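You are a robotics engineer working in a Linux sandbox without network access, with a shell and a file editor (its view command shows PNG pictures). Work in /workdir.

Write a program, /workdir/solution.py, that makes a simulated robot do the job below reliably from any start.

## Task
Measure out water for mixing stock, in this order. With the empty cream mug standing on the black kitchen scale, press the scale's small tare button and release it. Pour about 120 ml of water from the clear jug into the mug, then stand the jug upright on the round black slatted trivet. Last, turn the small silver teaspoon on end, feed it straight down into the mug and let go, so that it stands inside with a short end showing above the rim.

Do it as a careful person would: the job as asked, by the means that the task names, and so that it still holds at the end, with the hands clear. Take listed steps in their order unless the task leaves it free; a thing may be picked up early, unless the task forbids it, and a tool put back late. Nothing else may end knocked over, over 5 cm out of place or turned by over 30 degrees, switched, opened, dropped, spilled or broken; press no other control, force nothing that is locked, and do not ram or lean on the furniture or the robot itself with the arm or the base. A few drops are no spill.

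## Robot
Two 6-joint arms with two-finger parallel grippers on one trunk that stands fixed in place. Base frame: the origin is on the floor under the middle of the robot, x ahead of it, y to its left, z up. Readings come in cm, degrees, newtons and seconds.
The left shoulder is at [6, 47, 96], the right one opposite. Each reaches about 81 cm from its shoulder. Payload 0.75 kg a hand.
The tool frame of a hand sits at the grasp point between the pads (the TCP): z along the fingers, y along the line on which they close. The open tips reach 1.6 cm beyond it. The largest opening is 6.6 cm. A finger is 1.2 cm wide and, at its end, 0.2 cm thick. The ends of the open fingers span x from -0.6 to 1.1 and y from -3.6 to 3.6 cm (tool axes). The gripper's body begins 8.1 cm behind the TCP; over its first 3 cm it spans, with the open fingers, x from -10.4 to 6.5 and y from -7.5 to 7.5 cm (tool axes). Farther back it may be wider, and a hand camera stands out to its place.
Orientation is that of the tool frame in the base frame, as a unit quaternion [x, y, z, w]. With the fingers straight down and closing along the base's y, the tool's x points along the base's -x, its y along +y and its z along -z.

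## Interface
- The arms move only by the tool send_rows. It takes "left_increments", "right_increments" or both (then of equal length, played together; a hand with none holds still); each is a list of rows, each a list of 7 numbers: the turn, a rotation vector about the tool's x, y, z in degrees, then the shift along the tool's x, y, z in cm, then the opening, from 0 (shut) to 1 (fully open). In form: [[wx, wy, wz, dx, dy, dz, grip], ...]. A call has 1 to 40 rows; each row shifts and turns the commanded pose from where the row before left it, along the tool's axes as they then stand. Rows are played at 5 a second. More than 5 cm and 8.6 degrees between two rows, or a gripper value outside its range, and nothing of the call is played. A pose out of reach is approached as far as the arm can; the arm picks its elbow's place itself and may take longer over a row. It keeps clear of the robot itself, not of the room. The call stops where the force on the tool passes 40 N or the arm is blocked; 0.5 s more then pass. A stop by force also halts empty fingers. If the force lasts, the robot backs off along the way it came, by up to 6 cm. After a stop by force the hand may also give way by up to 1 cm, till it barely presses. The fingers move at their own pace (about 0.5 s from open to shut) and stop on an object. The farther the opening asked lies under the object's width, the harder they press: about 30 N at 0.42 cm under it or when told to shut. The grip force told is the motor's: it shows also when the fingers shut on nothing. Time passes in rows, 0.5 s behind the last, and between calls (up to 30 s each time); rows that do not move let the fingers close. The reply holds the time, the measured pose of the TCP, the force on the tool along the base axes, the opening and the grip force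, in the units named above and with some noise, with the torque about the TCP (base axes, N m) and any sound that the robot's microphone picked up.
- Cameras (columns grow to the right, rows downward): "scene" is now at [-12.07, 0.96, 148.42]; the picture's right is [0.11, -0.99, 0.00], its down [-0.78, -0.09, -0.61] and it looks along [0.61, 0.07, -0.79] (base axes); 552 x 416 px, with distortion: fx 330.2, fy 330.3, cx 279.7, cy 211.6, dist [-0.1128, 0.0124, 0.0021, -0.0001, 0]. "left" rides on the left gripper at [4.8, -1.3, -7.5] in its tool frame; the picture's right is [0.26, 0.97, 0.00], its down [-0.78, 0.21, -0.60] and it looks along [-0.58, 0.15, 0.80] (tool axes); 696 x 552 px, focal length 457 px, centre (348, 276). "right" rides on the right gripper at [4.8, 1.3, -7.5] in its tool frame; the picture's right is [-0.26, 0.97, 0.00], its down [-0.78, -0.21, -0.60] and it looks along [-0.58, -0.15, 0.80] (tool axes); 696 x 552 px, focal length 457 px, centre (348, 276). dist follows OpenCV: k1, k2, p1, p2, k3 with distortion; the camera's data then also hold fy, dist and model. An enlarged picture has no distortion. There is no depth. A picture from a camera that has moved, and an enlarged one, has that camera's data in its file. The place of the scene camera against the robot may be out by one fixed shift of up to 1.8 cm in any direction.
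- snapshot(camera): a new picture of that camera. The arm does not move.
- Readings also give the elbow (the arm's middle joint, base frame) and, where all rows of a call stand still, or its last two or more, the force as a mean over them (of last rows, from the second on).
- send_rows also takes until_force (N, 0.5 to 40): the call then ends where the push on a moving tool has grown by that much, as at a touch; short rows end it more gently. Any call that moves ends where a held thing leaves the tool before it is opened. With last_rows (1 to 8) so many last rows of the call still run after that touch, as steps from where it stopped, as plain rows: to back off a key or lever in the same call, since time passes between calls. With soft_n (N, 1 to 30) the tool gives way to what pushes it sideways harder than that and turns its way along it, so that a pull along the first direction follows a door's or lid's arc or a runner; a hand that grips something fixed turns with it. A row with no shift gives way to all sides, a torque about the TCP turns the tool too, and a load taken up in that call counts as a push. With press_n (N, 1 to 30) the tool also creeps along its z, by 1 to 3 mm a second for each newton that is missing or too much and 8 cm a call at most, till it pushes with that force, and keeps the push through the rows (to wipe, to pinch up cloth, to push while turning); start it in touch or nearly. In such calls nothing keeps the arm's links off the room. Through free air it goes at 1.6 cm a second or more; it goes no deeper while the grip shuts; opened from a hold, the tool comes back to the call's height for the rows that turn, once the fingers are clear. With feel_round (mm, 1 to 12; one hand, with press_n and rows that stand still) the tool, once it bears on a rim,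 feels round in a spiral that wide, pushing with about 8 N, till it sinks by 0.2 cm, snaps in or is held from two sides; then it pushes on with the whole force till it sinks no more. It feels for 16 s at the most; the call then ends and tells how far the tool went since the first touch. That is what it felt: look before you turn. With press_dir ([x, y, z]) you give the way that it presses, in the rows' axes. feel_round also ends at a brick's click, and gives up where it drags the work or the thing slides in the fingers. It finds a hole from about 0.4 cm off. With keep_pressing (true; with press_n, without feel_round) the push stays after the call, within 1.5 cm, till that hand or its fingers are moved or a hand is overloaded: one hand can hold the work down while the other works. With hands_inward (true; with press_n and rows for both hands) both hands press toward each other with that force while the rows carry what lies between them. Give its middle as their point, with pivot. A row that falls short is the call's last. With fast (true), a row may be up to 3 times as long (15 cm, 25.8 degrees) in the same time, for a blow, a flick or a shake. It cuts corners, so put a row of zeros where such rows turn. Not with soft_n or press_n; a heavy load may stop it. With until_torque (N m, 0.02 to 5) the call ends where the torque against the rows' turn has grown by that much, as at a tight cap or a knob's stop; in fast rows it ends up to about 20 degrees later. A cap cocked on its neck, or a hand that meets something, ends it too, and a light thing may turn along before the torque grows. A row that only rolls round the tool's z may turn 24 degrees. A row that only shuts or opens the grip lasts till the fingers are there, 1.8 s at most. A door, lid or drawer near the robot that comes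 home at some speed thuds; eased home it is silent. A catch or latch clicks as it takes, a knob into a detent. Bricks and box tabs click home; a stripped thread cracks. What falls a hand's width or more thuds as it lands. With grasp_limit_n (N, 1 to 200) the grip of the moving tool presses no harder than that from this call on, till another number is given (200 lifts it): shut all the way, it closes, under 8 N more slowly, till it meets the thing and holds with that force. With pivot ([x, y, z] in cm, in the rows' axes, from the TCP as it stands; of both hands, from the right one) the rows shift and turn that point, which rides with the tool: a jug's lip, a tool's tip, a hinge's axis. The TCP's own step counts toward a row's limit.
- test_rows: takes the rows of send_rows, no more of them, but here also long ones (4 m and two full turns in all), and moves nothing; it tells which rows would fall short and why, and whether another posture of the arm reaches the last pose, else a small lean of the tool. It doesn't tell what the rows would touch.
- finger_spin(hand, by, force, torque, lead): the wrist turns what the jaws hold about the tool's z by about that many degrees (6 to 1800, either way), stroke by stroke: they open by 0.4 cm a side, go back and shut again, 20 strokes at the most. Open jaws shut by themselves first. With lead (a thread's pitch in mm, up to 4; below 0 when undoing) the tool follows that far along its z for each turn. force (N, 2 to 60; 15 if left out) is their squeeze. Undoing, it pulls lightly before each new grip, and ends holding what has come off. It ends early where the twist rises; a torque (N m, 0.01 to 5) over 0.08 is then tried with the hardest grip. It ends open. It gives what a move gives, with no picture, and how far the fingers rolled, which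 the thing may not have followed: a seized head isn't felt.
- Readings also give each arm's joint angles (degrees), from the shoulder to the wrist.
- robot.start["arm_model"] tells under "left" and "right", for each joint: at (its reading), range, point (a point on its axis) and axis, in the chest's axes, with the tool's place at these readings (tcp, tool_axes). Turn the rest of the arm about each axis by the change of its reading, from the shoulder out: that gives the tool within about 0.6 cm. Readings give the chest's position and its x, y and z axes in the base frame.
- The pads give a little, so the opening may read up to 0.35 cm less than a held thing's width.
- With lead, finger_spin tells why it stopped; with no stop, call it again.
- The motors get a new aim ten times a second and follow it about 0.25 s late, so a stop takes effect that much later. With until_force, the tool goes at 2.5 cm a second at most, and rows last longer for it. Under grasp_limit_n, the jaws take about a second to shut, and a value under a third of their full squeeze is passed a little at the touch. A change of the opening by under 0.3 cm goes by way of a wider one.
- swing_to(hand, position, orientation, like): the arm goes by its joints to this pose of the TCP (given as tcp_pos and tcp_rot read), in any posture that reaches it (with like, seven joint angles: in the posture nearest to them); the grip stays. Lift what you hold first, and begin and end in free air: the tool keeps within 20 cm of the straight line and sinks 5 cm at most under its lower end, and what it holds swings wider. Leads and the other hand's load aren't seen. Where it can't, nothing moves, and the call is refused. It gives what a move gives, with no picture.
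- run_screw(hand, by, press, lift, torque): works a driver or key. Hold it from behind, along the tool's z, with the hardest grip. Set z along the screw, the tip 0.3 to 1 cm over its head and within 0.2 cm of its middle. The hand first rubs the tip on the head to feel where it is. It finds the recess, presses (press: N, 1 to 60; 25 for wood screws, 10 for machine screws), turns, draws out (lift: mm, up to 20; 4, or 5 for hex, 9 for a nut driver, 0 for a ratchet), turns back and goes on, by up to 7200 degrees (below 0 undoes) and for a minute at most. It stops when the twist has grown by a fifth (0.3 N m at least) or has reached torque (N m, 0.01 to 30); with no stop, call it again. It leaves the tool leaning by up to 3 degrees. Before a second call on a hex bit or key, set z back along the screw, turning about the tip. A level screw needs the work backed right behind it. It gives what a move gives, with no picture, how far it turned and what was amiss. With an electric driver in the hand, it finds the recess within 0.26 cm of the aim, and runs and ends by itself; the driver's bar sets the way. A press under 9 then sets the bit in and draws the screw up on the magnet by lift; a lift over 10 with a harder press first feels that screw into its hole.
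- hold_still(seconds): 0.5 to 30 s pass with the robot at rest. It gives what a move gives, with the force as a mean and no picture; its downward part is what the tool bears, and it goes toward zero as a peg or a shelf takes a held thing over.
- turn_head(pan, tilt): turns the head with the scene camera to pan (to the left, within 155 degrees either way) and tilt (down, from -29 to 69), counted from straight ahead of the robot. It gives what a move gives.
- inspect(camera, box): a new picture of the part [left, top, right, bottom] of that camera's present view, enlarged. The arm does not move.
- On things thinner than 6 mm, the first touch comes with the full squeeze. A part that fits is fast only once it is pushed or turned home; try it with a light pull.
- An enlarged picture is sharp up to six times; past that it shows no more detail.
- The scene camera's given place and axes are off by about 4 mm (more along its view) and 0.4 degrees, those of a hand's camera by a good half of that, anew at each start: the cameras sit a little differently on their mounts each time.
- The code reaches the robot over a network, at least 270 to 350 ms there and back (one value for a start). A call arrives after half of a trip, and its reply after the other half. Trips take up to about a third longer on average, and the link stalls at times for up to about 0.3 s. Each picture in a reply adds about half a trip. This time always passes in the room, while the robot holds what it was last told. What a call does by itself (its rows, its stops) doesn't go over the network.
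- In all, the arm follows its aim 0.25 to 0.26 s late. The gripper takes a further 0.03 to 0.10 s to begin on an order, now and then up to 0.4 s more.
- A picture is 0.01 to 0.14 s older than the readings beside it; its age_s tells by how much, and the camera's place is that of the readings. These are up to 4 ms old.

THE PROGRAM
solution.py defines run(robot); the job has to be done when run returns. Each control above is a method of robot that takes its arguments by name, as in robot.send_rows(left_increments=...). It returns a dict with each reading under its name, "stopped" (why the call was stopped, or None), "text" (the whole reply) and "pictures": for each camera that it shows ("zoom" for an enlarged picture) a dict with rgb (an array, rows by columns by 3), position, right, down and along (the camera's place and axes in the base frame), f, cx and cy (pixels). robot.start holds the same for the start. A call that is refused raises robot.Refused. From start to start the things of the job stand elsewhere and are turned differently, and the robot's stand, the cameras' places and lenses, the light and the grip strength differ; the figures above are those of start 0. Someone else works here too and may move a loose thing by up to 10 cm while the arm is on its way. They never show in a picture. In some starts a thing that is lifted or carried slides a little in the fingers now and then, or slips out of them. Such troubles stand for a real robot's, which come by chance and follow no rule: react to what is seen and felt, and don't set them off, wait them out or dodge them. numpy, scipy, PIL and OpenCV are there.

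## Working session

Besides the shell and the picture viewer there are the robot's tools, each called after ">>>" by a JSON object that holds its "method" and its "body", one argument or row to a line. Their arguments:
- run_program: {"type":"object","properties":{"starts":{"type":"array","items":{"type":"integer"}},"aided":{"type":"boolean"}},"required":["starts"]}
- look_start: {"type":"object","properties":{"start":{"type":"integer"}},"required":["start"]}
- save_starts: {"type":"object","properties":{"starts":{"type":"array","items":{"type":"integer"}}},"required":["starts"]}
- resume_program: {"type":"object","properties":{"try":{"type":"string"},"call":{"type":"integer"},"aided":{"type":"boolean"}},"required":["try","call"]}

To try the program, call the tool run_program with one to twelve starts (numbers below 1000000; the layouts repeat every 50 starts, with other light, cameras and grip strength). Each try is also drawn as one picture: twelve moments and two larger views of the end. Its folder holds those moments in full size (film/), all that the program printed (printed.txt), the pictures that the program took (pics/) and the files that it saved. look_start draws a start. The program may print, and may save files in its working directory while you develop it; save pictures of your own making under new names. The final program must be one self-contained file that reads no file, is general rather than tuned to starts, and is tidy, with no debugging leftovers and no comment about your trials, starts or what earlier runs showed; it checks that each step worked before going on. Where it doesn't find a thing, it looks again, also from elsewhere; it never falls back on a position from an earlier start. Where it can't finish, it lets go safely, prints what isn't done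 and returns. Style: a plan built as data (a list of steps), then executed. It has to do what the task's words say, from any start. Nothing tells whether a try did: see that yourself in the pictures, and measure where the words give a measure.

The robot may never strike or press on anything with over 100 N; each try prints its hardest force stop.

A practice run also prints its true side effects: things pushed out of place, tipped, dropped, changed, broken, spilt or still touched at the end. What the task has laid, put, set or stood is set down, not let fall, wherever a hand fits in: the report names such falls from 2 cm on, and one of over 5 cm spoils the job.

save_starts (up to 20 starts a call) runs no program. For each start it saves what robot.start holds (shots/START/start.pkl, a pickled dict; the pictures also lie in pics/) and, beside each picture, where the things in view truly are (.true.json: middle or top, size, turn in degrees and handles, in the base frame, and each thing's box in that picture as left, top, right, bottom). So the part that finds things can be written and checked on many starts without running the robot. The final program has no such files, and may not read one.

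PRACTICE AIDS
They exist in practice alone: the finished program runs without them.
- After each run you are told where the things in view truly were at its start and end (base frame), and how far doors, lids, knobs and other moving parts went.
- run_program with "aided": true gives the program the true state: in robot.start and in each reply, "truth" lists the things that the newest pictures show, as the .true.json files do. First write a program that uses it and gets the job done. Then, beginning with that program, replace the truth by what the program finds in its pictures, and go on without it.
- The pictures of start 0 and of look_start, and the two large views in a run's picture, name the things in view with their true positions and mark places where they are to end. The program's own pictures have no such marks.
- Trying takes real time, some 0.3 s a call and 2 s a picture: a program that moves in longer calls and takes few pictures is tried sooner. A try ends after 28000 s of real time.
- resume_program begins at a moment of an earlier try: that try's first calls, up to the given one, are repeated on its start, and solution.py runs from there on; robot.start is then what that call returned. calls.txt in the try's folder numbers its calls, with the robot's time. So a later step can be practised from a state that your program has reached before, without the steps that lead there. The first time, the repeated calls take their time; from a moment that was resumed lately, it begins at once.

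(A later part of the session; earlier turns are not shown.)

```bash
cd /workdir; cat src/00_head.py src/10_geom.py src/20_view.py src/30_shapes.py
```

```text
"""Tares the scale, pours 120 ml into the mug, stands the jug on the trivet and the teaspoon in the mug.

Things are found by fitting their outlines to edges in the pictures. Frames are 4 x 4 matrices in the base
frame; lengths are in cm and angles in degrees.
"""
import re
from collections import Counter, namedtuple
from functools import cached_property, partial
from itertools import product

import cv2
import numpy as np
from scipy.spatial.transform import Rotation


class Trouble(Exception):
    """A step did not work out."""

# ---------------------------------------------------------------- frames


def shift(x=0.0, y=0.0, z=0.0):
    frame = np.eye(4)
    frame[:3, 3] = x, y, z
    return frame


def turn(vector):
    """The frame turned by a rotation vector given in degrees."""
    frame = np.eye(4)
    frame[:3, :3] = cv2.Rodrigues(np.radians(np.asarray(vector, float)))[0]
    return frame


def turn_x(angle):
    return turn([angle, 0, 0])


def turn_y(angle):
    return turn([0, angle, 0])


def turn_z(angle):
    return turn([0, 0, angle])


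def place(frame):
    return frame[:3, 3]


def carry(frame, points):
    return np.asarray(points, float) @ frame[:3, :3].T + place(frame)


def inverse(frame):
    return np.linalg.inv(frame)


def turn_between(first, second):
    """The rotation vector, in the first frame's axes, that leads to the second."""
    return Rotation.from_matrix(first[:3, :3].T @ second[:3, :3]).as_rotvec(degrees=True)


def distance(first, second):
    return float(np.linalg.norm(place(first) - place(second)))


def heading(frame):
    return float(np.degrees(np.arctan2(frame[1, 0], frame[0, 0])))


def lean(frame):
    return float(np.degrees(np.arccos(np.clip(frame[2, 2], -1, 1))))


def wrap(angle):
    return (angle + 180.0) % 360.0 - 180.0


def unit(vectors):
    return vectors / (np.linalg.norm(vectors, axis=-1, keepdims=True) + 1e-9)


def between(first, second, step, swing):
    """Frames on the straight way to the second, at most step cm and swing degrees apart."""
    vector = turn_between(first, second)
    count = int(np.ceil(max(distance(first, second) / step, np.linalg.norm(vector) / swing, 1)))
    way = place(second) - place(first)
    return [shift(*(way * k / count)) @ first @ turn(vector * k / count) for k in range(1, count + 1)]

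# ---------------------------------------------------------------- pictures

COLOUR_PLANES = np.float32([[0.33, -0.75, 0.9], [0.33, -0.75, -0.9], [0.33, 1.5, 0.0]])


class View:
    """A picture with its camera; hulls are the robot's parts that may hide things in it."""

    def __init__(self, picture, hulls=()):
        self.rgb = np.asarray(picture["rgb"])
        self.size = np.array(self.rgb.shape[1::-1])
        self.eye = np.asarray(picture["position"], float)
        self.axes = np.array([picture["right"], picture["down"], picture["along"]], float)
        self.focal = np.array([picture["f"], picture.get("fy", picture["f"])])
        self.centre = np.array([picture["cx"], picture["cy"]]) - 0.5
        self.dist = picture.get("dist")
        self.hulls = hulls
        self.fields = {}

    def project(self, points):
        local = (np.asarray(points, float) - self.eye) @ self.axes.T
        flat = local[..., :2] / np.maximum(local[..., 2:], 0.5)
        if self.dist is not None:
            square = np.minimum((flat**2).sum(-1, keepdims=True), 2.5)
            flat = flat * (1 + self.dist[0] * square + self.dist[1] * square**2)
        return flat * self.focal + self.centre

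    def pixels_per_cm(self, point):
        return self.focal[0] / max((np.asarray(point) - self.eye) @ self.axes[2], 1.0)

    @staticmethod
    def sample(image, pixels):
        grid = np.clip(pixels, -1e4, 1e4).astype(np.float32)
        return cv2.remap(image, grid[..., 0], grid[..., 1], cv2.INTER_LINEAR)

    def flattened(self, frame, length, width, cell):
        """The frame's xy plane as seen from above: rows run along its x and columns along its y."""
        rows, columns = np.meshgrid(np.arange(cell - length, length, 2 * cell) / 2,
                                    np.arange(cell - width, width, 2 * cell) / 2, indexing="ij")
        points = carry(frame, np.dstack([rows, columns, 0 * rows]))
        return self.sample(self.rgb, self.project(points)).astype(np.float32), points

    @cached_property
    def open_part(self):
        """1 where the picture is neither its border nor covered by the robot."""
        mask = np.zeros(self.rgb.shape[:2], np.uint8)
        mask[3:-3, 3:-3] = 1
        for hull in self.hulls:
            ahead = hull[(hull - self.eye) @ self.axes[2] > 1.0]
            if len(ahead) > 3:
                corners = cv2.convexHull(np.clip(self.project(ahead), -1e4, 1e4).astype(np.int32))
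                cv2.fillConvexPoly(mask, corners, 0)
        return cv2.erode(mask, np.ones((9, 9), np.uint8)).astype(np.float32)

    @cached_property
    def edges(self):
        """Thin edges as doubled-angle vectors; faint and strong edges come out nearly equally long."""
        planes = cv2.GaussianBlur(self.rgb.astype(np.float32), (0, 0), 1.0) @ COLOUR_PLANES
        across = cv2.Sobel(planes, cv2.CV_32F, 1, 0, scale=0.125)
        down = cv2.Sobel(planes, cv2.CV_32F, 0, 1, scale=0.125)
        doubled = np.dstack([(across**2 - down**2).sum(2), 2 * (across * down).sum(2)])
        power = np.hypot(doubled[..., 0], doubled[..., 1])
        angle = np.arctan2(doubled[..., 1], doubled[..., 0]) / 2
        grid = np.dstack(np.meshgrid(np.arange(self.size[0]), np.arange(self.size[1])))
        normal = np.dstack([np.cos(angle), np.sin(angle)])
        crest = (power >= self.sample(power, grid + normal)) & (power > self.sample(power, grid - normal))
        floor = 4 * np.median(power) + 0.5
        return (doubled * (crest * self.open_part / (power + floor))[..., None]).astype(np.float32)

    def agreement(self, pixels, normals, blur):
        """About 1 where an edge with that normal lies within blur pixels, 0 or less where none does."""
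        if blur not in self.fields:
            self.fields[blur] = cv2.GaussianBlur(self.edges, (0, 0), blur) * np.float32(2.5 * blur)
        field = self.sample(self.fields[blur], pixels)
        cosine, sine = normals[..., 0], normals[..., 1]
        along = field[..., 0] * (cosine**2 - sine**2) + field[..., 1] * 2 * cosine * sine
        askew = field[..., 1] * (cosine**2 - sine**2) - field[..., 0] * 2 * cosine * sine
        return np.clip(along - 0.7 * np.abs(askew), -0.15, 1.0)

    def trace(self, points, tangents):
        """Pixels and picture normals of points on curves."""
        pixels = self.project(points)
        along = unit(self.project(points + 0.05 * tangents) - pixels)
        return pixels, along[..., ::-1] * [1, -1]


def scan(view, outline, frames, blur, thin=1):
    """How well an outline, as it looks in the first frame, matches the picture in each of the frames."""
    points, tangents = (part[::thin] for part in outline(carry(inverse(frames[0]), view.eye)))
    scores = []
    for first in range(0, len(frames), 2000):
        turns, places = frames[first:first + 2000, :3, :3], frames[first:first + 2000, None, :3, 3]
        pixels, normals = view.trace(points @ turns.swapaxes(1, 2) + places, tangents @ turns.swapaxes(1, 2))
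        seen = view.sample(view.open_part, pixels).sum(1)
        scores.append(view.agreement(pixels, normals, blur).sum(1) / np.maximum(seen, 0.4 * len(points)))
    return np.concatenate(scores)


def displaced(frame, pivot, changes):
    """The frame after each change: a turn about the pivot in degrees, then a shift, in base axes."""
    changes = np.atleast_2d(changes)
    moves = np.tile(np.eye(4), (len(changes), 1, 1))
    moves[:, :3, :3] = Rotation.from_rotvec(changes[:, :3], degrees=True).as_matrix()
    moves[:, :3, 3] = pivot - moves[:, :3, :3] @ pivot + changes[:, 3:]
    return moves @ frame


def refine(view, outline, guess, pivot, spread, change, reach):
    """Pulls the outline onto the nearest edges, held to the guess by its spread; gives the change."""
    for window in np.geomspace(max(reach, 1.5), 1.5, 9):
        frame = displaced(guess, pivot, change)[0]
        points, tangents = outline(carry(inverse(frame), view.eye))
        points = carry(frame, points)
        pixels, normals = view.trace(points, tangents @ frame[:3, :3].T)
        steps = np.arange(-int(2.5 * window) - 1, int(2.5 * window) + 2)
        match = view.agreement(pixels[:, None] + steps[:, None] * normals[:, None], normals[:, None], 0.8)
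        votes = np.maximum(match, 0)**2 * np.exp(-0.5 * (steps / window)**2)
        total = votes.sum(1) + 1e-6
        offsets = votes @ steps / total
        scatter = votes @ steps**2 / total - offsets**2
        weights = total / (total + 0.5) / (scatter + 0.3 * window**2 + 0.3 * offsets**2) / 6
        nudges = displaced(np.eye(4), pivot + change[3:], np.diag(0.01 * spread))
        slopes = np.array([((view.project(carry(nudge, points)) - pixels) * normals).sum(1) * 100
                           for nudge in nudges])
        held = change / np.maximum(spread, 1e-9)
        change = change + spread * np.linalg.solve((slopes * weights) @ slopes.T + np.eye(6),
                                                   (slopes * weights) @ offsets - held)
    return change


def locate(view, outline, guess, spread, pivot=None):
    """The best fitting frame near the guess and its match; spread holds three angles and three lengths."""
    spread = np.asarray(spread, float)
    pivot = place(guess) if pivot is None else pivot
    random, seeds, fits = np.random.default_rng(0), np.zeros((1, 6)), []
    blur = float(np.clip(0.4 * view.pixels_per_cm(place(guess)), 4, 12))
    for width in (1.2, 0.45, 0.2):
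        scaled = random.choice(seeds, 3000) + width * random.normal(size=(3000, 6)) * (spread > 0)
        scores = scan(view, outline, displaced(guess, pivot, scaled * spread), round(blur), thin=2)
        seeds = scaled[np.argsort(0.003 * (scaled**2).sum(1) - scores)[:80]]
        for seed in seeds[:4]:
            change = refine(view, outline, guess, pivot, spread, seed * spread, 1.5 * blur)
            frames = displaced(guess, pivot, change)
            match = scan(view, outline, frames, 1.5)[0]
            fits.append((match - 0.003 * ((change / np.maximum(spread, 1e-9))**2).sum(), frames[0], match))
        blur /= 1.5
    return max(fits, key=lambda fit: fit[0])[1:]
# ---------------------------------------------------------------- shapes of the things
# An outline takes the eye's place in the thing's own frame and gives points and tangents of its edges.

TABLE = 85.0
JUG_RIM, JUG_FOOT, JUG_HEIGHT, JUG_SPOUT = 6.0, 5.0, 14.5, 1.15
JUG_LIP = np.array([-JUG_RIM - JUG_SPOUT, 0, JUG_HEIGHT])
JUG_HANDLE = np.array([[6.2, 13.45, 0.5, 1.0], [7.0, 13.45, 0.5, 1.0], [7.8, 13.45, 0.5, 1.0],
                       [8.6, 13.3, 0.52, 1.05], [9.3, 12.8, 0.55, 1.1], [9.65, 12.0, 0.55, 1.1],
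                       [9.7, 11.0, 0.55, 1.1], [9.55, 8.0, 0.55, 1.1], [9.4, 5.0, 0.5, 1.0],
                       [9.3, 3.0, 0.45, 0.85]])
MUG_RADIUS, MUG_BORE, MUG_HEIGHT, MUG_FLOOR = 3.9, 3.45, 9.5, 0.7
MUG_HANDLE = np.array([[4.2, 7.8, 0.45, 0.65], [5.2, 8.2, 0.45, 0.65], [6.0, 7.9, 0.45, 0.65],
                       [6.8, 7.1, 0.45, 0.65], [7.15, 5.8, 0.45, 0.65], [6.95, 4.5, 0.45, 0.65],
                       [6.3, 3.3, 0.45, 0.65], [5.3, 2.3, 0.45, 0.65], [4.2, 1.8, 0.45, 0.65]])
SCALE_HEIGHT, SCALE_LENGTH, SCALE_WIDTH = 1.8, 22.0, 17.0
MUG_ON_SCALE = shift(1.8, 0, SCALE_HEIGHT)
DISPLAY = shift(-8.6, 0, SCALE_HEIGHT + 0.05)
DISPLAY_HEIGHT, DISPLAY_WIDTH = 2.4, 6.0
BUTTON = shift(-8.6, -5.5, SCALE_HEIGHT + 0.3)
BUTTON_RADIUS = 0.85
TRIVET_RADIUS, TRIVET_HEIGHT = 9.0, 1.8
SPOON_TIP = np.array([7.0, 0, 1.1])
SPOON_BOWL, SPOON_BOWL_SIZE = np.array([4.7, 0, 1.15]), np.array([2.25, 1.45, 1.0])
SPOON_SHAPE = np.array([[-7.0, 0.1, 0.2], [-6.8, 0.38, 0.2], [-6.2, 0.46, 0.2], [-5.0, 0.44, 0.27],
                        [-3.0, 0.36, 0.55], [-1.0, 0.28, 0.9], [1.0, 0.21, 1.2], [2.35, 0.2, 1.3],
                        [2.6, 0.55, 1.25], [3.0, 1.0, 1.2], [3.6, 1.33, 1.18], [4.4, 1.45, 1.15],
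                        [5.3, 1.33, 1.12], [6.2, 0.98, 1.1], [6.8, 0.5, 1.1], [7.0, 0.1, 1.1]])
SPOON_UNDERSIDE = np.array([[-7, 0], [-5, 0.1], [-3, 0.35], [-1, 0.7], [1, 1.0], [3, 0.6], [4.7, 0], [6.2, 0.4]])
SPOON_BALANCE, SPOON_GRAMS = 1.2, 24
FULL_TURN = np.arange(0, 361, 5.0)


def curve(points, spacing):
    """Evenly spaced rows along a chain of rows whose first three columns are a place, with its tangents."""
    points = np.asarray(points, float)
    run = np.concatenate([[0], np.cumsum(np.linalg.norm(np.diff(points[:, :3], axis=0), axis=1))])
    stops = np.linspace(0, run[-1], max(int(run[-1] / spacing), 1) + 1)
    even = np.column_stack([np.interp(stops, run, column) for column in points.T])
    return (even[1:] + even[:-1]) / 2, unit(np.diff(even[:, :3], axis=0))


def ring(radius, height, angles):
    angles = np.radians(angles)
    return np.column_stack([radius * np.cos(angles), radius * np.sin(angles), height + 0 * angles])


def joined(*curves):
    return tuple(np.vstack(parts) for parts in zip(*curves))


def cone_edges(eye, foot, top, height, spacing):
    """The two flanks and the near side of the foot of an upright cone."""
    facing = np.degrees(np.arctan2(eye[1], eye[0]))
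    half = np.degrees(np.arccos(np.clip((foot + (top - foot) * eye[2] / height) / np.hypot(*eye[:2]), -0.9, 0.98)))
    flanks = [curve(np.vstack([ring(foot, 0.3, [angle]), ring(top, height, [angle])]), spacing)
              for angle in (facing - half, facing + half)]
    return joined(*flanks, curve(ring(foot, 0.25, facing + np.linspace(-half, half, 24)), spacing))


def jug_body_outline(eye):
    return joined(curve(ring(JUG_RIM - 0.05, JUG_HEIGHT, FULL_TURN), 0.6),
                  cone_edges(eye, JUG_FOOT, JUG_RIM - 0.05, JUG_HEIGHT - 0.7, 0.6))


def handle_edges(eye, handle):
    """Both edges of a handle; each row of it holds a reach, a height, half the thickness and half the width."""
    out, up, thick, wide = handle.T
    spine, tangents = curve(np.column_stack([out, 0 * out, up, thick, wide]), 0.4)
    across = np.cross(tangents, [0, 1, 0]) * spine[:, 3:4]
    sideways = np.array([0, 1, 0]) * spine[:, 4:5]
    outward = np.cross(tangents, eye - spine[:, :3])
    share = unit(np.column_stack([(across * outward).sum(1), (sideways * outward).sum(1)]))
    bulge = across * share[:, :1] + sideways * share[:, 1:]
    return joined((spine[:, :3] + bulge, tangents), (spine[:, :3] - bulge, tangents))


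def jug_outline(eye):
    radius = JUG_RIM + JUG_SPOUT * np.exp(-((FULL_TURN - 180) / 19)**2)
    return joined(curve(ring(radius, JUG_HEIGHT - 0.05, FULL_TURN), 0.5),
                  cone_edges(eye, JUG_FOOT, JUG_RIM - 0.05, JUG_HEIGHT - 0.7, 0.5), handle_edges(eye, JUG_HANDLE))


def mug_outline(eye):
    return joined(curve(ring(MUG_RADIUS - 0.05, MUG_HEIGHT - 0.1, FULL_TURN), 0.5),
                  curve(ring(MUG_BORE, MUG_HEIGHT - 0.1, FULL_TURN), 0.5),
                  cone_edges(eye, MUG_RADIUS - 0.1, MUG_RADIUS, MUG_HEIGHT - 0.3, 0.5))


def mug_handle_outline(eye):
    return handle_edges(eye, MUG_HANDLE)


def trivet_outline(eye):
    return joined(curve(ring(TRIVET_RADIUS - 0.05, TRIVET_HEIGHT - 0.3, FULL_TURN), 0.6))


def rectangle(frame, length, width, corner, spacing):
    x, y = length / 2, width / 2
    sides = [[(-x, corner - y, 0), (-x, y - corner, 0)], [(x, corner - y, 0), (x, y - corner, 0)],
             [(corner - x, -y, 0), (x - corner, -y, 0)], [(corner - x, y, 0), (x - corner, y, 0)]]
    return joined(*[curve(carry(frame, side), spacing) for side in sides])


def ground(points):
    """The height of the scale or the worktop under points, all in the scale's frame."""
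    return SCALE_HEIGHT * (np.abs(points[..., :2]) < [SCALE_LENGTH / 2, SCALE_WIDTH / 2]).all(-1)


def display_outline(eye):
    return rectangle(DISPLAY, DISPLAY_HEIGHT, DISPLAY_WIDTH, 0.1, 0.25)


def scale_outline(eye):
    return joined(display_outline(eye), rectangle(shift(z=SCALE_HEIGHT - 0.3), SCALE_LENGTH, SCALE_WIDTH, 2.0, 0.7))


def button_outline(eye):
    letter = [[(0.36, -0.36, 0), (0.36, 0.36, 0)], *[[(0.2, y, 0), (-0.4, y, 0)] for y in (0.09, -0.09)]]
    return joined(curve(carry(BUTTON, ring(BUTTON_RADIUS, 0, FULL_TURN)), 0.15),
                  *[curve(carry(BUTTON, stroke), 0.08) for stroke in letter])


def panel_outline(eye):
    return joined(scale_outline(eye), button_outline(eye))


def scale_and_mug_outline(eye):
    points, tangents = mug_outline(carry(inverse(MUG_ON_SCALE), eye))
    return joined(scale_outline(eye), (carry(MUG_ON_SCALE, points), tangents))


def spoon_outline(eye):
    """Both sides of handle and bowl, and the bowl's belly where it shows beyond the rim."""
    towards = unit((eye - SPOON_BOWL) / SPOON_BOWL_SIZE)
    across = unit(np.cross(towards, [0, 0, 1]))
    below = np.cross(towards, across)
    belly = ring(1, 0, np.arange(10, 171, 10.0))[:, :2] @ [across, below] * SPOON_BOWL_SIZE + SPOON_BOWL
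    return joined(curve(SPOON_SHAPE, 0.3), curve(SPOON_SHAPE * [1, -1, 1], 0.3), curve(belly, 0.4))
```

```bash
cd /workdir; cat src/40_arm.py src/50_cell.py src/60_find.py src/80_plan.py
```

```text
# ---------------------------------------------------------------- arms

SHOULDERS = {"left": np.array([6.0, 47.0, 96.0]), "right": np.array([6.0, -47.0, 96.0])}
JOINT_SIGNS = {"left": np.array([-1, 1, 1, -1, 1, -1]), "right": np.ones(6)}
JOINT_LOW = np.array([-175.0, -104.0, 2.0, -175.0, 0.0, -175.0])
JOINT_HIGH = np.array([175.0, 70.0, 178.0, 175.0, 126.0, 175.0])
UPPER_ARM, FOREARM, HAND, ELBOW_OFFSET = 30.59, 30.0, 20.0, 11.25
FULL_OPENING = 6.6
FINGERTIP = 1.6
FINGERS_DOWN = turn_y(180)
TRAVEL_HEIGHT = TABLE + 18.5


def arm_frames(side, joints):
    """The frames of elbow and tool at these joint angles."""
    base, shoulder, elbow, roll, pitch, spin = joints
    upper = shift(*SHOULDERS[side]) @ turn_z(base) @ turn_y(shoulder + ELBOW_OFFSET) @ shift(z=UPPER_ARM)
    lower = upper @ turn_y(elbow - ELBOW_OFFSET)
    return lower, lower @ shift(z=FOREARM) @ turn_z(roll) @ turn_y(pitch) @ turn_z(spin) @ shift(z=HAND)


def joints_for(side, tool, near=None):
    """Joint angles for a tool frame, counted on from those near; the elbow is stretched if it is too far."""
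    wrist = carry(tool, [0, 0, -HAND]) - SHOULDERS[side]
    span = np.clip(np.linalg.norm(wrist), 1.0, UPPER_ARM + FOREARM)
    base = np.degrees(np.arctan2(wrist[1], wrist[0]))
    slope = np.degrees(np.arctan2(np.hypot(wrist[0], wrist[1]), wrist[2]))
    upper = slope - np.degrees(np.arccos(min(1, (UPPER_ARM**2 + span**2 - FOREARM**2) / (2 * UPPER_ARM * span))))
    lower = slope + np.degrees(np.arccos(min(1, (FOREARM**2 + span**2 - UPPER_ARM**2) / (2 * FOREARM * span))))
    rest = (turn_z(base) @ turn_y(lower)).T[:3, :3] @ tool[:3, :3]
    wrist_angles = np.degrees([np.arctan2(rest[1, 2], rest[0, 2]), np.arccos(np.clip(rest[2, 2], -1, 1)),
                               np.arctan2(rest[2, 1], -rest[2, 0])])
    joints = np.array([base, upper - ELBOW_OFFSET, lower - upper + ELBOW_OFFSET, *wrist_angles])
    return joints if near is None else near + wrap(joints - near)


def joint_room(side, way, joints=None):
    """The least room, in degrees, to a joint's limit, a straight wrist or a stretched elbow on a way."""
    room = np.inf
    for tool in way:
        joints = joints_for(side, tool, joints)
        room = min(room, (joints - JOINT_LOW).min(), (JOINT_HIGH - joints).min(),
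                   joints[4] - 8, (joints[2] - ELBOW_OFFSET - 8) / 2)
    return float(room)


def box(xs, ys, zs):
    return np.array([(x, y, z) for x in xs for y in ys for z in zs], float)


def finger_hulls(opening):
    """The corners of both fingers, in tool axes."""
    finger = np.vstack([box((-0.6, 0.8), (0, 0.2), (FINGERTIP,)), box((-3.0, 2.6), (0.3, 2.9), (-5.2,))])
    return [(finger + [0, opening / 2, 0]) * [1, side, 1] for side in (1, -1)]


def hand_hulls(opening):
    """The corners of the fingers, their rail, the two cameras and the wrist, in tool axes."""
    return finger_hulls(opening) + [box((-3.0, 3.0), (-7.5, 7.5), (-8.1, -11.0)),
                                    box((-3.0, 2.6), (-2.9 - opening / 2, 2.9 + opening / 2), (-5.2, -8.1)),
                                    box((3.0, 6.5), (-2.0, 2.0), (-7.0, -10.5)),
                                    box((-10.4, -3.0), (-2.2, 2.2), (-9.0, -13.0)),
                                    box((-3.5, 3.5), (-3.0, 3.0), (-11.0, -23.0))]


def hand_points(opening):
    """Corners of the gripper and points halfway between them, in tool axes."""
    return np.vstack([np.unique(((hull[:, None] + hull) / 2).reshape(-1, 3), axis=0) for hull in hand_hulls(opening)])


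def lift_needed(points, obstacles, gap):
    """How far points must rise to keep a gap from upright cylinders, each (middle, radius, top)."""
    lift = -np.inf
    for middle, radius, top in obstacles:
        beside = np.maximum(np.linalg.norm(points[:, :2] - middle[:2], axis=1) - radius, 0)
        near = beside < gap
        lift = (top + np.sqrt(gap**2 - beside[near]**2) - points[near, 2]).max(initial=lift)
    return float(lift)


def clearance(points, obstacles):
    """The least distance from points to the obstacles."""
    return min(np.hypot(np.maximum(np.linalg.norm(points[:, :2] - middle[:2], axis=1) - radius, 0),
                        np.maximum(points[:, 2] - top, 0)).min() for middle, radius, top in obstacles)


def level(top):
    """An obstacle that fills the room up to that height."""
    return np.zeros(3), np.inf, top


def hopping(way, points, obstacles, gap):
    """The way, raised smoothly wherever points that ride on it would come too near an obstacle."""
    lifts = np.array([max(lift_needed(carry(frame, points), obstacles, gap), 0) for frame in way])
    index = np.arange(len(way))
    lifts = (lifts - 1.2 * np.abs(index[:, None] - index)).max(1)
    return [shift(z=lift) @ frame for lift, frame in zip(lifts, way)]


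class Arm:
    """One arm. Moves are counted from the measured pose, so the arm's lag never makes it overshoot."""

    def __init__(self, cell, side):
        self.cell, self.side = cell, side
        self.opening = self.width

    def reading(self, name):
        return self.cell.readings[f"{self.side}_{name}"]

    @property
    def tool(self):
        frame = shift(*self.reading("tcp_pos"))
        frame[:3, :3] = Rotation.from_quat(self.reading("tcp_rot")).as_matrix()
        return frame

    @property
    def joints(self):
        return np.delete(self.reading("joint angles"), 2) * JOINT_SIGNS[self.side]

    @property
    def width(self):
        return self.reading("width")

    def hulls(self):
        elbow, tool = arm_frames(self.side, self.joints)[0], self.tool
        limb = box((-3.5, 3.5), (-3.5, 3.5), (-3.5, 3.5))
        ends = [SHOULDERS[self.side], place(elbow), carry(tool, [0, 0, -HAND])]
        links = [np.vstack([limb + first, limb + second]) for first, second in zip(ends, ends[1:])]
        return [carry(tool, hull) for hull in hand_hulls(self.width)] + links

    def play(self, way, **options):
        """Sends one row for each frame of the way; tells why the robot stopped, or None."""
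        rows, last = [], self.tool
        grip = float(np.clip(self.opening / FULL_OPENING, 0, 1))
        for frame in way:
            rows.append([*map(float, turn_between(last, frame)), *map(float, place(inverse(last) @ frame)), grip])
            last = frame
        for first in range(0, len(rows), 40):
            rows_now = {f"{self.side}_increments": rows[first:first + 40]}
            stopped = self.cell.call("send_rows", **rows_now, **options)["stopped"]
            if stopped:
                return stopped
        return None

    def route(self, goals, step, swing):
        way = [self.tool]
        for goal in goals:
            way += between(way[-1], goal, step, swing)
        return way[1:]

    def move(self, *goals, step=2.5, swing=6.0):
        """Goes straight through the goals in free air."""
        stopped = self.play(self.route(goals, step, swing))
        if stopped or distance(self.tool, goals[-1]) > 5:
            raise Trouble(f"the {self.side} arm did not get there: {stopped or 'out of reach'}")

    def settle(self, goal, within=0.2, tries=3, step=1.0, swing=3.0):
        """Goes to the goal and makes up for what the soft joints fall short by."""
        for _ in range(tries):
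            if distance(self.tool, goal) < within and np.linalg.norm(turn_between(self.tool, goal)) < 4 * within:
                return
            self.move(goal, step=step, swing=swing)

    def travel(self, goal, load=None, obstacles=(level(TRAVEL_HEIGHT),), gap=1.0):
        """Goes to the goal joint by joint, above the obstacles, and then straight down to it."""
        points = hand_points(FULL_OPENING) if load is None else np.vstack([hand_points(self.width), load])
        start, end = (self.joints, joints_for(self.side, goal))
        count = int(np.abs(end - start).max() / 7) + 1
        way = [arm_frames(self.side, start + (end - start) * k / count)[1] for k in range(count + 1)]
        self.move(*hopping(way, points, obstacles, gap), goal, step=3.0, swing=8.0)

    def touch_down(self, newtons):
        """Creeps straight down, by 2 cm or so, till the fingers bear on something with that force."""
        stopped = self.play([self.tool] * 20, press_n=newtons, press_dir=(-self.tool[2, :3]).tolist())
        if stopped:
            raise Trouble(f"the {self.side} arm was stopped: {stopped}")

    def stand_by(self):
        """Backs off along the fingers and a little upwards, and goes to wait beside the scene."""
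        rest = shift(28, np.sign(SHOULDERS[self.side][1]) * 45, 117) @ FINGERS_DOWN
        try:
            if lift_needed(carry(self.tool, hand_points(self.width)), [level(TRAVEL_HEIGHT)], 1.0) > 0:
                self.move(shift(z=2.5) @ self.tool @ shift(z=-9), step=1.5)
            if distance(self.tool, rest) > 4:
                self.travel(rest)
        except Trouble:
            if place(self.tool)[2] < TRAVEL_HEIGHT:
                raise
            self.unfold(rest)

    def unfold(self, goal):
        """Has the robot find its own way to the goal, for an arm that is stuck above the things."""
        like = np.insert(joints_for(self.side, goal) * JOINT_SIGNS[self.side], 2, 0)
        self.cell.call("swing_to", hand=self.side, position=place(goal).tolist(),
                       orientation=Rotation.from_matrix(goal[:3, :3]).as_quat().tolist(), like=like.tolist())

    def grip(self, opening, newtons=200):
        """Opens or shuts the fingers; a stop by force halts them, so they are then told once more."""
        self.opening = opening
        if self.play([self.tool] * 3, grasp_limit_n=newtons):
            self.play([self.tool] * 3)

# ---------------------------------------------------------------- the robot and its cameras

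HEAD_POSES = [(0, 52), (14, 47), (-14, 57)]


class Cell:
    """The robot with its newest readings, its arms and its cameras."""

    def __init__(self, robot):
        self.robot, self.readings = robot, robot.start
        self.left, self.right = Arm(self, "left"), Arm(self, "right")
        self.eye_too_high = 0.0
        self.wide = None

    def call(self, name, **arguments):
        try:
            reply = getattr(self.robot, name)(**arguments)
        except self.robot.Refused as refusal:
            raise Trouble(f"{name} was refused: {refusal}") from refusal
        if "left_tcp_pos" in reply:
            self.readings = reply
        return reply

    def scene_view(self, picture):
        view = View(picture, self.left.hulls() + self.right.hulls())
        view.eye = view.eye - [0, 0, self.eye_too_high]
        return view

    def overview(self, pan, tilt):
        self.call("turn_head", pan=pan, tilt=tilt)
        self.wide = self.scene_view(self.call("snapshot", camera="scene")["pictures"]["scene"])

    def zoom(self, point, radius):
        """An enlarged picture from the scene camera of what lies within the radius of the point."""
        reach = min(radius * self.wide.pixels_per_cm(point), self.wide.size[1] / 2 - 2) * np.array([4 / 3, 1])
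        middle = np.clip(self.wide.project(point), reach, self.wide.size - reach)
        corners = [int(value) for value in (*(middle - reach), *(middle + reach))]
        return self.scene_view(self.call("inspect", camera="scene", box=corners)["pictures"]["zoom"])

    def hand_view(self, arm):
        picture = self.call("snapshot", camera=arm.side)["pictures"][arm.side]
        return View(picture, [carry(arm.tool, hull) for hull in finger_hulls(arm.width)])

# ---------------------------------------------------------------- finding the things

SPOON_AREA = np.array([38.0, 24.0, TABLE + 0.8])
GLYPH_WIDTH = 27
GLYPHS = {
    "0": "158851 495584 781077 870078 870069 870078 781077 495495 168961",
    "1": "047700 688800 517800 007800 007810 007810 007810 337833 788888",
    "2": "168861 695596 550088 000396 003882 038720 387100 795444 888888",
    "3": "168861 685586 440087 002485 007861 002387 440068 784488 278872",
    "4": "001771 005881 028681 065581 371581 752582 888888 111582 000471",
    "5": "578884 683332 671100 686761 785685 110178 320078 783585 278861",
    "6": "048861 396586 781021 874651 886696 881079 781069 495387 168972",
    "7": "788888 455488 000393 001870 004930 018700 039500 059300 058200",
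    "8": "268861 683485 871186 484583 288871 771286 860078 782387 279972",
    "9": "167750 684584 870187 870178 685588 167678 121187 684594 278850",
    "g": "278667 693398 870078 870078 781188 398788 033278 483386 158851",
}


def read_glyph(ink):
    if ink.shape[0] < 12:
        return "-"
    cells = cv2.resize(ink, (6, 9), interpolation=cv2.INTER_AREA).ravel()
    likeness, name = max((np.corrcoef(cells, [int(c) for c in shades.replace(" ", "")])[0, 1], name)
                         for name, shades in GLYPHS.items())
    return name if likeness > 0.8 else "?"


def read_display(view, scale):
    """The grams that the scale shows, or None where the display is hidden or unreadable."""
    grey = view.flattened(scale @ DISPLAY @ turn_z(180), DISPLAY_HEIGHT - 0.2, DISPLAY_WIDTH - 0.3, 0.04)[0].mean(2)
    paper = cv2.morphologyEx(grey, cv2.MORPH_CLOSE, np.ones((21, 21))) + 1
    if paper.min() < 0.5 * np.median(paper):
        return None
    ink = 1 - grey / paper
    ink = np.clip(ink / np.percentile(ink, 97), 0, 1)
    blobs = cv2.connectedComponentsWithStats((ink > 0.5).astype(np.uint8))[2][1:]
    words = [ink[y:y + h, x:x + w] for x, y, w, h, area in sorted(map(tuple, blobs)) if area > 40]
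    text = "".join(read_glyph(glyph) for word in words
                   for glyph in np.array_split(word, max(round(word.shape[1] / GLYPH_WIDTH), 1), axis=1))
    return int(text[:-1]) if re.fullmatch(r"-?\d+g", text) else None


def peaks(scores, spots, count=5):
    """The indices of the highest scores whose spots lie well apart."""
    found = []
    for _ in range(count):
        found.append(int(np.argmax(scores)))
        scores = np.where(np.linalg.norm(spots - spots[found[-1]], axis=1) < 5, -np.inf, scores)
    return found


def frames_at(spots, yaws, pitches=0):
    frames = np.tile(np.eye(4), (len(spots), 1, 1))
    frames[:, :3, :3] = Rotation.from_euler("ZY", np.column_stack([yaws, pitches + 0 * yaws]), degrees=True).as_matrix()
    frames[:, :3, 3] = spots
    return frames


def best_frames(view, outline, frames, blur):
    """Those of the frames in which an outline matches best."""
    return frames[peaks(scan(view, outline, frames, blur, thin=2), frames[:, :3, 3])]


def outline_guesses(view, outline, yaws=None):
    """Places on the worktop where an outline matches; without yaws the thing is round."""
    spots = np.array(list(product(np.arange(16.0, 80), np.arange(-50.0, 40), [TABLE])))
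    spots = spots[np.argsort(np.linalg.norm(spots - spots.mean(0), axis=1))]
    if yaws is None:
        towards = spots - view.eye
        return best_frames(view, outline, frames_at(spots, np.degrees(np.arctan2(towards[:, 1], towards[:, 0]))), 2)
    return best_frames(view, outline, frames_at(np.repeat(spots, len(yaws), axis=0), np.tile(yaws, len(spots))), 2)


def fallen_spoon_guesses(view, scale):
    """Where the spoon's outline matches, as it would come to rest on the scale, beside it or across its edge."""
    grid = box(np.arange(-15, 16, 0.5), np.arange(-11, 18, 0.5), np.arange(0, 360, 6))
    spots, yaws, (along, under) = grid * [1, 1, 0], grid[:, 2], SPOON_UNDERSIDE.T
    props = ground(spots[:, None] + along[:, None] * ring(1, 0, yaws)[:, None]) - under
    slopes = np.linspace(-0.3, 0.3, 13)
    heights = np.array([(props + slope * (along - SPOON_BALANCE)).max(1) for slope in slopes])
    slope = slopes[heights.argmin(0)]
    spots[:, 2] = heights.min(0) + slope * SPOON_BALANCE
    return best_frames(view, spoon_outline, scale @ frames_at(spots, yaws, np.degrees(np.arctan(slope))), 3)


def spoon_guesses(view, grain=0.25):
    """Places where something of the spoon's shape stands out from bare worktop around it."""
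    picture, points = view.flattened(shift(*SPOON_AREA), 56, 80, grain)
    ground = cv2.medianBlur(picture.astype(np.uint8), 29).astype(np.float32)
    odd = np.minimum(4 * np.linalg.norm(picture - ground, axis=2) / (np.linalg.norm(ground, axis=2) + 60), 1)
    grey = picture.mean(2)
    bare = (1 - odd) * np.clip(3.5 * grey / (np.percentile(grey, 75) + 1) - 1.5, 0, 1)
    rows, columns = np.mgrid[-9:9.01:grain, -9:9.01:grain]
    yaws, scores = np.arange(0, 360, 7.5), []
    for yaw in np.radians(yaws):
        along, aside = rows * np.cos(yaw) + columns * np.sin(yaw), columns * np.cos(yaw) - rows * np.sin(yaw)
        gap = np.abs(aside) - np.interp(along, *SPOON_SHAPE.T[:2]) + np.maximum(np.abs(along) - SPOON_TIP[0], 0)
        parts = [(odd, (gap < 0.15) & (along < 2)), (odd, (gap < 0.15) & (along >= 2)), (bare, abs(gap - 1.6) < 0.6)]
        handle, bowl, around = (cv2.filter2D(image, -1, part / part.sum()) for image, part in parts)
        scores.append((handle * bowl * around**2).ravel())
    spots, scores = points.reshape(-1, 3), np.array(scores)
    return [shift(*spots[k, :2], TABLE) @ turn_z(yaws[scores[:, k].argmax()]) for k in peaks(scores.max(0), spots, 7)]


def best_turn(view, outline, frame):
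    """The frame turned about its axis so that the outline matches best, and that match."""
    turned = [frame @ turn_z(yaw) for yaw in range(0, 360, 3)]
    return max(((frame, scan(view, outline, frame[None], 2)[0]) for frame in turned), key=lambda fit: fit[1])


def fit_jug(view, guess):
    """Fits the round body first and then looks for the side that the handle is on."""
    body = locate(view, jug_body_outline, guess, (0, 0, 0, 1.2, 1.2, 0))[0]
    return locate(view, jug_outline, best_turn(view, jug_outline, body)[0], (0, 0, 2, 0.4, 0.4, 0))


def fit_mug(view, guess):
    """Fits the round body; where the handle is hidden, it stays on the side that the guess has it on."""
    body, match = locate(view, mug_outline, guess, (0, 0, 0, 1.5, 1.5, 0))
    turned, handle_match = best_turn(view, mug_handle_outline, body)
    return turned if handle_match > 0.45 else body, match


def fitter(outline, *spread):
    return lambda view, guess: locate(view, outline, guess, spread)


Thing = namedtuple("Thing", "name middle radius guesses fit least_match")
SCALE = Thing("scale", 3, 13, lambda cell: outline_guesses(cell.wide, scale_and_mug_outline, [0, -8, 8, -16, 16]),
              fitter(panel_outline, 0, 0, 4, 1.2, 1.2, 1.5), 0.5)
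MUG = Thing("mug", 5, 10, None, fit_mug, 0.28)
JUG = Thing("jug", 7, 14, lambda cell: outline_guesses(cell.wide, jug_body_outline), fit_jug, 0.35)
TRIVET = Thing("trivet", 1, 12, lambda cell: outline_guesses(cell.wide, trivet_outline),
               fitter(trivet_outline, 0, 0, 0, 1.5, 1.5, 0), 0.45)
TRIVET_UNDER_JUG = TRIVET._replace(least_match=0.33)
SPOON = Thing("teaspoon", 1, 9, lambda cell: spoon_guesses(cell.zoom(SPOON_AREA, 32)),
              fitter(spoon_outline, 0, 0, 5, 1, 1, 0), 0.48)


def confirm(cell, thing, guess):
    """The thing's frame, if an enlarged picture shows it near the guess."""
    frame, match = thing.fit(cell.zoom(place(guess) + [0, 0, thing.middle], thing.radius), guess)
    return frame if match > thing.least_match else None


def find(cell, thing, *likely):
    """Looks at the likely places first, then all over the worktop and with the head turned other ways."""
    def guesses():
        yield from (guess for guess in likely if guess is not None)
        for pose in HEAD_POSES:
            cell.overview(*pose)
            yield from thing.guesses(cell)

    for guess in guesses():
        frame = confirm(cell, thing, guess)
        if frame is not None:
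            return frame
    raise Trouble(f"the {thing.name} was not found")


def sight(cell, arm, outline, guess, point, doubt):
    """A thing's frame as the hand's camera sees it, which makes up for the error in the hand's readings.

    That error is taken as a shift and a turn about a point, which is given in the thing's frame.
    """
    spread = doubt * np.array([3.3, 3.3, 3.8, 1.1, 1.1, 0.85])
    frame, match = locate(cell.hand_view(arm), outline, guess, spread, carry(guess, point))
    if match < 0.38:
        raise Trouble("the hand's camera does not show the thing where it was")
    return frame
# ---------------------------------------------------------------- the plan

Step = namedtuple("Step", "title action back")  # after trouble, the plan goes back by that many steps
PLAN = [
    Step("find the things", Job.survey, 0),
    Step("tare the scale", Job.tare, 1),
    Step("turn the jug's handle towards the hand", Job.turn_jug, 0),
    Step("lift the jug", Job.lift_jug, 1),
    Step("pour 120 ml into the mug", Job.pour, 2),
    Step("stand the jug on the trivet", Job.stand_jug, 3),
    Step("find the teaspoon", Job.find_spoon, 0),
    Step("pick up the teaspoon", Job.pick_spoon, 1),
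    Step("turn the teaspoon on end", Job.turn_spoon, 2),
    Step("stand the teaspoon in the mug", Job.feed_spoon, 3),
    Step("confirm that the teaspoon is in the mug", Job.check_spoon, 4),
]
RECOVERY = Step("clear the hands", Job.recover, 0)
LETTING_GO = [
    Step("put the jug back", Job.put_jug_back, 0),
    Step("put the teaspoon back", Job.put_spoon_back, 0),
    RECOVERY,
]
TRIES = 5


def attempt(job, step):
    try:
        step.action(job)
    except Trouble as trouble:
        print(f"Could not {step.title}: {trouble}.")
        return False
    return True


def run(robot):
    job, failures, index = Job(robot), Counter(), 0
    while index < len(PLAN):
        step = PLAN[index]
        if attempt(job, step):
            index += 1
            continue
        failures[step] += 1
        attempt(job, RECOVERY)
        if failures[step] == TRIES:
            for last in LETTING_GO:
                attempt(job, last)
            print("Not done: " + "; ".join(left.title for left in PLAN[index:]) + ".")
            return
        index -= step.back
    print(f"Done, with {job.poured} g of water in the mug.")
```

```bash
cd /workdir; cat dev/tail.py; echo ------; cat dev/exp2.py; echo ------; cat dev/sum.sh; echo -----; cat dev/ed.py; echo ----; cat dev/dry.py; ls runs | tail -30
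```

```text
# ================= development only
import pickle as _pk, time as _time, traceback as _tb
np.set_printoptions(precision=1, suppress=True, linewidth=200)
_T={}; _log=open('log.txt','w'); _fits=[]; _state={'cell':None,'n':0}
def _p(*a):
    c=_state['cell']; print(f"[{_state['n']:3d} {c.readings['time_s'] if c else 0:5.1f}]",*a,file=_log,flush=True)
def _note(r):
    for t in r.get('truth') or []:
        if 'centre' in t: _T[t['name']]=t
def _tr(n):
    t=_T.get(n)
    return '' if not t else f"{n}:{t['centre']} yaw {t.get('yaw')} tilt {t.get('tilt')} z {t.get('foot_top_z')}"
_call=Cell.call
def _c(self,name,**kw):
    _state['cell']=self
    r=_call(self,name,**kw); _note(r); _state['n']+=1
    if name=='send_rows':
        side='left' if 'left_increments' in kw else 'right'; rows=kw[side+'_increments']
        _p(f"  {side} rows {len(rows)} pos {r[side+'_tcp_pos']} F {r[side+'_ft_force']} w {r[side+'_width']} q {r[side+'_joint angles']}",r['stopped'] or '', 'SOUND '+[l for l in r['text'].split('\n') if 'sound' in l.lower()][0] if 'sound' in r['text'].lower() else '')
    return r
Cell.call=_c
_locate=locate
def locate(view,outline,guess,spread,pivot=None):
    f,m=_locate(view,outline,guess,spread,pivot)
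    pv=place(guess) if pivot is None else pivot; loc=carry(inverse(guess),pv); nm=outline.__name__[:-8]
    key={'jug':'water jug','spoon':'teaspoon','mug':'mug','trivet':'trivet','panel':'kitchen scale'}.get(nm)
    extra=''
    if nm=='jug': extra=f"ctr {carry(f,[1.65,0,7.25])}"
    if nm=='spoon': extra=f"ctr {carry(f,[0,0,0.7])}"
    if nm!='jug_body':
        _p(f"fit#{len(_fits)} {nm} m={m:.2f} at {place(f)} yaw {heading(f):.0f} lean {lean(f):.0f} moved {carry(f,loc)-pv} {turn_between(guess,f)} {extra} | {_tr(key)}")
        im=view.rgb.copy(); pts,_=outline(carry(inverse(f),view.eye))
        for u in view.project(carry(f,pts)): cv2.circle(im,(int(round(u[0]*8)),int(round(u[1]*8))),7,(255,0,0),-1,cv2.LINE_AA,3)
        cv2.imwrite(f'fit{len(_fits):03d}_{nm}.jpg',im[...,::-1])
        _fits.append(dict(nm=nm,jpg=cv2.imencode('.png',view.rgb)[1] if KEEP else None,view={k:v for k,v in view.__dict__.items() if k in('size','eye','axes','focal','centre','dist','hulls')},guess=guess,spread=spread,pivot=pivot,frame=f,match=m,T=dict(_T)))
    return f,m
KEEP=True
_weigh=Job.weigh
def _w(self):
    g=_weigh(self); _p('weigh',g); return g
Job.weigh=_w
def _wrap(step):
    def act(job):
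        _p('=== '+step.title)
        try: step.action(job)
        except Trouble as t: _p('TROUBLE',t); raise
    return step._replace(action=act)
PLAN[:]=[_wrap(s) for s in PLAN]
_run=run
def run(robot):
    _note(robot.start)
    try: _run(robot)
    except Exception: print(_tb.format_exc()[-700:])
    _pk.dump(_fits,open('fits.pkl','wb'))
------

_Job=Job
class Job2(_Job):
    def __init__(j,robot):
        _Job.__init__(j,robot); _state['cell']=j.cell; _note(robot.start)
        j.clear_hands(); j.find_scale()
        j.trivet=shift(51.2,-25.5,85); j.jug=shift(51.2,-25.5,86.8)@turn_z(-95)
        j.poured=119; j.spoon=shift(30,35,85)
Job=Job2
PLAN[:]=PLAN[6:]
------
#!/bin/bash
# summary of a batch of runs
for d in $(ls -d runs/$1_start* | sort -t t -k3 -n); do
  echo "## $d  $(grep -c TROUBLE $d/log.txt) troubles; weigh: $(grep weigh $d/log.txt | awk '{printf "%s ", $NF}' | awk '{for(i=NF-6;i<=NF;i++) if(i>0) printf "%s ", $i}') | $(tail -1 $d/printed.txt | cut -c1-80)"
  grep -E "TROUBLE|SOUND|stopped" $d/log.txt | cut -c1-220
done
-----
def sub(path, old, new):
    s=open(path).read(); assert s.count(old)==1,(path,old,s.count(old)); open(path,'w').write(s.replace(old,new))
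def span(path, first, last, new):
    s=open(path).read(); i=s.index(first); j=s.index(last,i) if last else len(s); open(path,'w').write(s[:i]+new+s[j:])
A='src/40_arm.py'; J='src/70_job.py'; C='src/50_cell.py'; F='src/60_find.py'; S='src/30_shapes.py'; V='src/20_view.py'; PL='src/80_plan.py'
----
"""kinematic dry run of the whole plan with perfect perception"""
import glob,json,sys,io,contextlib,numpy as np
exec('\n'.join(open(f).read() for f in sorted(glob.glob('src/*.py'))))
np.set_printoptions(precision=1,suppress=True,linewidth=200)
def layout(n):
    T={}
    for f in glob.glob(f'shots/{n}/pics/*.true.json'):
        t=json.load(open(f)); t=t if isinstance(t,list) else t.get('things',t)
        T.update({x['name']:x for x in t if 'centre' in x})
    g=lambda k,dy=0:shift(*T[k]['centre'][:2],85)@turn_z(T[k]['yaw']+dy)
    return dict(scale=g('kitchen scale',90),jug=g('water jug')@shift(-1.65),trivet=g('trivet'),teaspoon=g('teaspoon'))
class W: pass
def setup(L):
    W.t=dict(L); W.t['mug']=L['scale']@MUG_ON_SCALE@turn_z(-90); W.held={}; W.g=0; W.rec={}; W.step=''; W.inmug=False
def rec(key,v):
    k=(W.step,key); W.rec[k]=min(W.rec.get(k,99),v)
def cyl():
    m,j=W.t['mug'],W.t['jug']
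    return dict(mug=[(carry(m,[r,0,0]),q,place(m)[2]+t) for r,q,t in[(0,3.9,9.5),(5,1.4,8.6),(6.4,1.4,7.9)]],
                jug=[(place(j),6,place(j)[2]+14.5),(carry(j,[8,0,0]),2.3,place(j)[2]+14)])
def ainit(s,cell,side):
    s.cell,s.side=cell,side; s._t=shift(28,np.sign(SHOULDERS[side][1])*45,117)@FINGERS_DOWN; s._j=joints_for(side,s._t); s._w=s.opening=6.6
Arm.__init__=ainit
Arm.tool=property(lambda s:s._t); Arm.joints=property(lambda s:s._j); Arm.width=property(lambda s:s._w)
def play(s,way,**o):
    if s.opening<0.1 and s.side not in W.held and 'grasp_limit_n' in o:
        k='jug' if s.side=='right' else 'teaspoon'
        W.held[s.side]=(k,inverse(s._t)@W.t[k]); s._w=0.8 if k=='teaspoon' else 2 if s._t[2,2]<-0.9 else 0.5
    elif s.opening>0.1 or s.side not in W.held:
        s._w=s.opening
        if W.held.pop(s.side,None) and W.step.startswith('stand the tea'): W.inmug=True
    pts=hand_points(s._w)
    for f in way:
        j=joints_for(s.side,f,s._j)
        reach=UPPER_ARM+FOREARM-np.linalg.norm(carry(f,[0,0,-HAND])-SHOULDERS[s.side])
        lim=min((j-JOINT_LOW).min(),(JOINT_HIGH-j).min())
        rec('reach',reach); rec('limit',lim); rec('jump',-np.abs(j-s._j).max())
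        if reach<-0.5 or lim<-1: return None
        s._t,s._j=f,j
        if s.side in W.held: k,r=W.held[s.side]; W.t[k]=f@r
        c=cyl(); P=carry(f,pts)
        el=place(arm_frames(s.side,j)[0]); wr=carry(f,[0,0,-HAND]); link=el+np.linspace(0,1,12)[:,None]*(wr-el)
        rec('mug',min(clearance(P,c['mug']),clearance(link,c['mug'])-3.5))
        if s.side=='left' or W.step.startswith('tare'): rec('jug',min(clearance(P,c['jug']),clearance(link,c['jug'])-3.5))
        rec('table',min(P[(P-place(f))@f[:3,2]<-3][:,2].min(),link[:,2].min()-3.5)-85)
        if W.held.get('right'):
            S=carry(W.t['jug'],JUG_SKIN); rec('jug-mug',clearance(S,c['mug']))
            W.g=max(W.g,int((lean(W.t['jug'])-55)*14))
Arm.play=play
Arm.unfold=lambda s,g:(rec('unfold',-1),setattr(s,'_t',g),setattr(s,'_j',joints_for(s.side,g)))
def cinit(s,robot): s.left,s.right=Arm(s,'left'),Arm(s,'right'); s.eye_too_high=0
Cell.__init__=cinit; Cell.call=lambda s,*a,**k:None; Cell.zoom=lambda *a:None
find=lambda cell,thing,*l:W.t[thing.name].copy()
confirm=lambda cell,thing,g:W.t[thing.name].copy()
sight=lambda cell,arm,o,g,p,d:g
fallen_spoon_guesses=lambda *a:[]
def weigh(s):
    if W.inmug: return W.g+24
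    if 'left' in W.held:
        tip=carry(W.t['teaspoon'],SPOON_TIP)
        if tip[2]<place(W.t['mug'])[2]+0.8 and np.linalg.norm(tip[:2]-place(W.t['mug'])[:2])<3: return W.g+200
    return W.g
Job.weigh=weigh; Job.see_jug_in_hand=lambda s:None; Job.see_spoon_in_hand=lambda s,d:W.held.update(left=('teaspoon',s.spoon_in_hand))
_at=attempt
def attempt(job,step):
    W.step=step.title; return _at(job,step)
def dry(L):
    setup(L); o=io.StringIO()
    with contextlib.redirect_stdout(o): run(None)
    return o.getvalue().strip().split('\n'),W.rec
LIM=dict(reach=0.8,limit=5,jump=-25,mug=1.5,jug=1.5,table=1.5,unfold=0); LIM['jug-mug']=1.5
def moved(n,seed):
    L=layout(n); r=np.random.default_rng(seed*100+n)
    if seed==0: return L,''
    s=place(L['scale'])
    for _ in range(1000):
        k=['jug','teaspoon','trivet'][seed%3]; a=r.uniform(0,6.283); d=r.uniform(4,10)
        f=shift(d*np.cos(a),d*np.sin(a))@L[k]@turn_z(r.uniform(-25,25)); M=dict(L); M[k]=f
        p={'jug':np.vstack([carry(f,ring(6,0,FULL_TURN)),carry(f,[[10,0,0]])]),'teaspoon':carry(f,SPOON_SHAPE),'trivet':carry(f,ring(9,0,FULL_TURN))}[k]
        if ((abs(p[:,0]-s[0])<12)&(abs(p[:,1]-s[1])<10.5)).any() or p[:,0].min()<s[0]-17 or p[:,1].min()<s[1]-42: continue
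        if k!='teaspoon' and distance(M['jug'],M['trivet'])<16.5: continue
        if k=='teaspoon' and p[:,0].max()>s[0]+12: continue
        return M,f"{k} to {place(f)[:2]} yaw {heading(f):.0f}"
    return L,'none'
def one(a):
    L,d=moved(*a); out,R=dry(L)
    bad={f"{k[0][:14]}:{k[1]}":round(float(v),1) for k,v in R.items() if v<LIM[k[1]]}
    return a,d,out,bad
if __name__=='__main__':
    from multiprocessing import Pool
    jobs=[(n,s) for s in range(int(sys.argv[1]),int(sys.argv[2])) for n in range(50)]; nb=nf=0
    for a,d,out,bad in Pool().imap(one,jobs):
        fail=not out[-1].startswith('Done'); nf+=fail; nb+=bool(bad)
        if bad or len(out)>1: print(a,d,'FAIL' if fail else '',out[0][:70] if len(out)>1 else '',bad,flush=True)
    print(len(jobs),'runs',nf,'failed',nb,'tight')
039_start47
039_start48
039_start49
040_start41
042_start80
042_start87
043_start212
043_start216
043_start220
043_start224
043_start226
043_start227
043_start228
043_start229
043_start233
043_start238
043_start244
043_start41
044_start130
044_start131
044_start134
044_start254
044_start257
044_start264
044_start271
044_start272
044_start275
044_start296
044_start91
044_start92
```

```bash
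cd /workdir; grep -h TROUBLE runs/0[2-4]*/log.txt | sed 's/^\[[^]]*\] //' | sort | uniq -c | sort -rn; echo; sed -n 185,215p runs/044_start134/calls.txt | cut -c1-160; cat runs/044_start134/printed.txt
```

```text
      5 TROUBLE the teaspoon was not found
      5 TROUBLE the left arm did not get there: out of reach
      5 TROUBLE the hand's camera does not show the thing where it was
      3 TROUBLE the teaspoon does not reach the bottom of the mug
      2 TROUBLE the left arm did not get there: stopped in row 7 (left hand): the held thing left the tool; the commanded pose is now the measured one
      2 TROUBLE the fingers missed the teaspoon
      1 TROUBLE the left arm did not get there: stopped in row 8 (left hand): the held thing left the tool; the commanded pose is now the measured one
      1 TROUBLE the left arm did not get there: stopped in row 18 (left hand): the held thing left the tool; the commanded pose is now the measured one

185 286.9 s send_rows
186 287.3 s snapshot
187 289.4 s send_rows
188 294.3 s send_rows
189 296.0 s send_rows
190 298.4 s send_rows
191 307.3 s send_rows
192 309.4 s send_rows
193 311.1 s send_rows
194 313.2 s send_rows
195 315.5 s send_rows
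196 322.2 s send_rows
197 322.5 s inspect
198 323.6 s inspect
199 324.7 s inspect
200 326.9 s inspect
201 327.7 s inspect
202 328.6 s inspect
203 329.5 s inspect
204 330.4 s inspect
205 331.3 s inspect
206 333.2 s turn_head
207 333.5 s snapshot
208 334.1 s inspect
209 335.4 s inspect
210 336.3 s inspect
211 337.2 s inspect
212 338.1 s inspect
213 338.9 s inspect
214 339.8 s inspect
215 340.7 s inspect
Could not pick up the teaspoon: the hand's camera does not show the thing where it was.
Could not stand the teaspoon in the mug: the left arm did not get there: stopped in row 5 (left hand): the held thing left the tool; the commanded pose is now the measured one.
Done, with 117 g of water in the mug.
```

```bash
cd /workdir; nproc; (time OMP_NUM_THREADS=1 timeout 560 python3 dev/dry.py 1 2) 2>&1 | cut -c1-230 | tail -30
```

```text
2
50 runs 0 failed 0 tight

real	0m20.257s
user	0m39.068s
sys	0m0.103s
```

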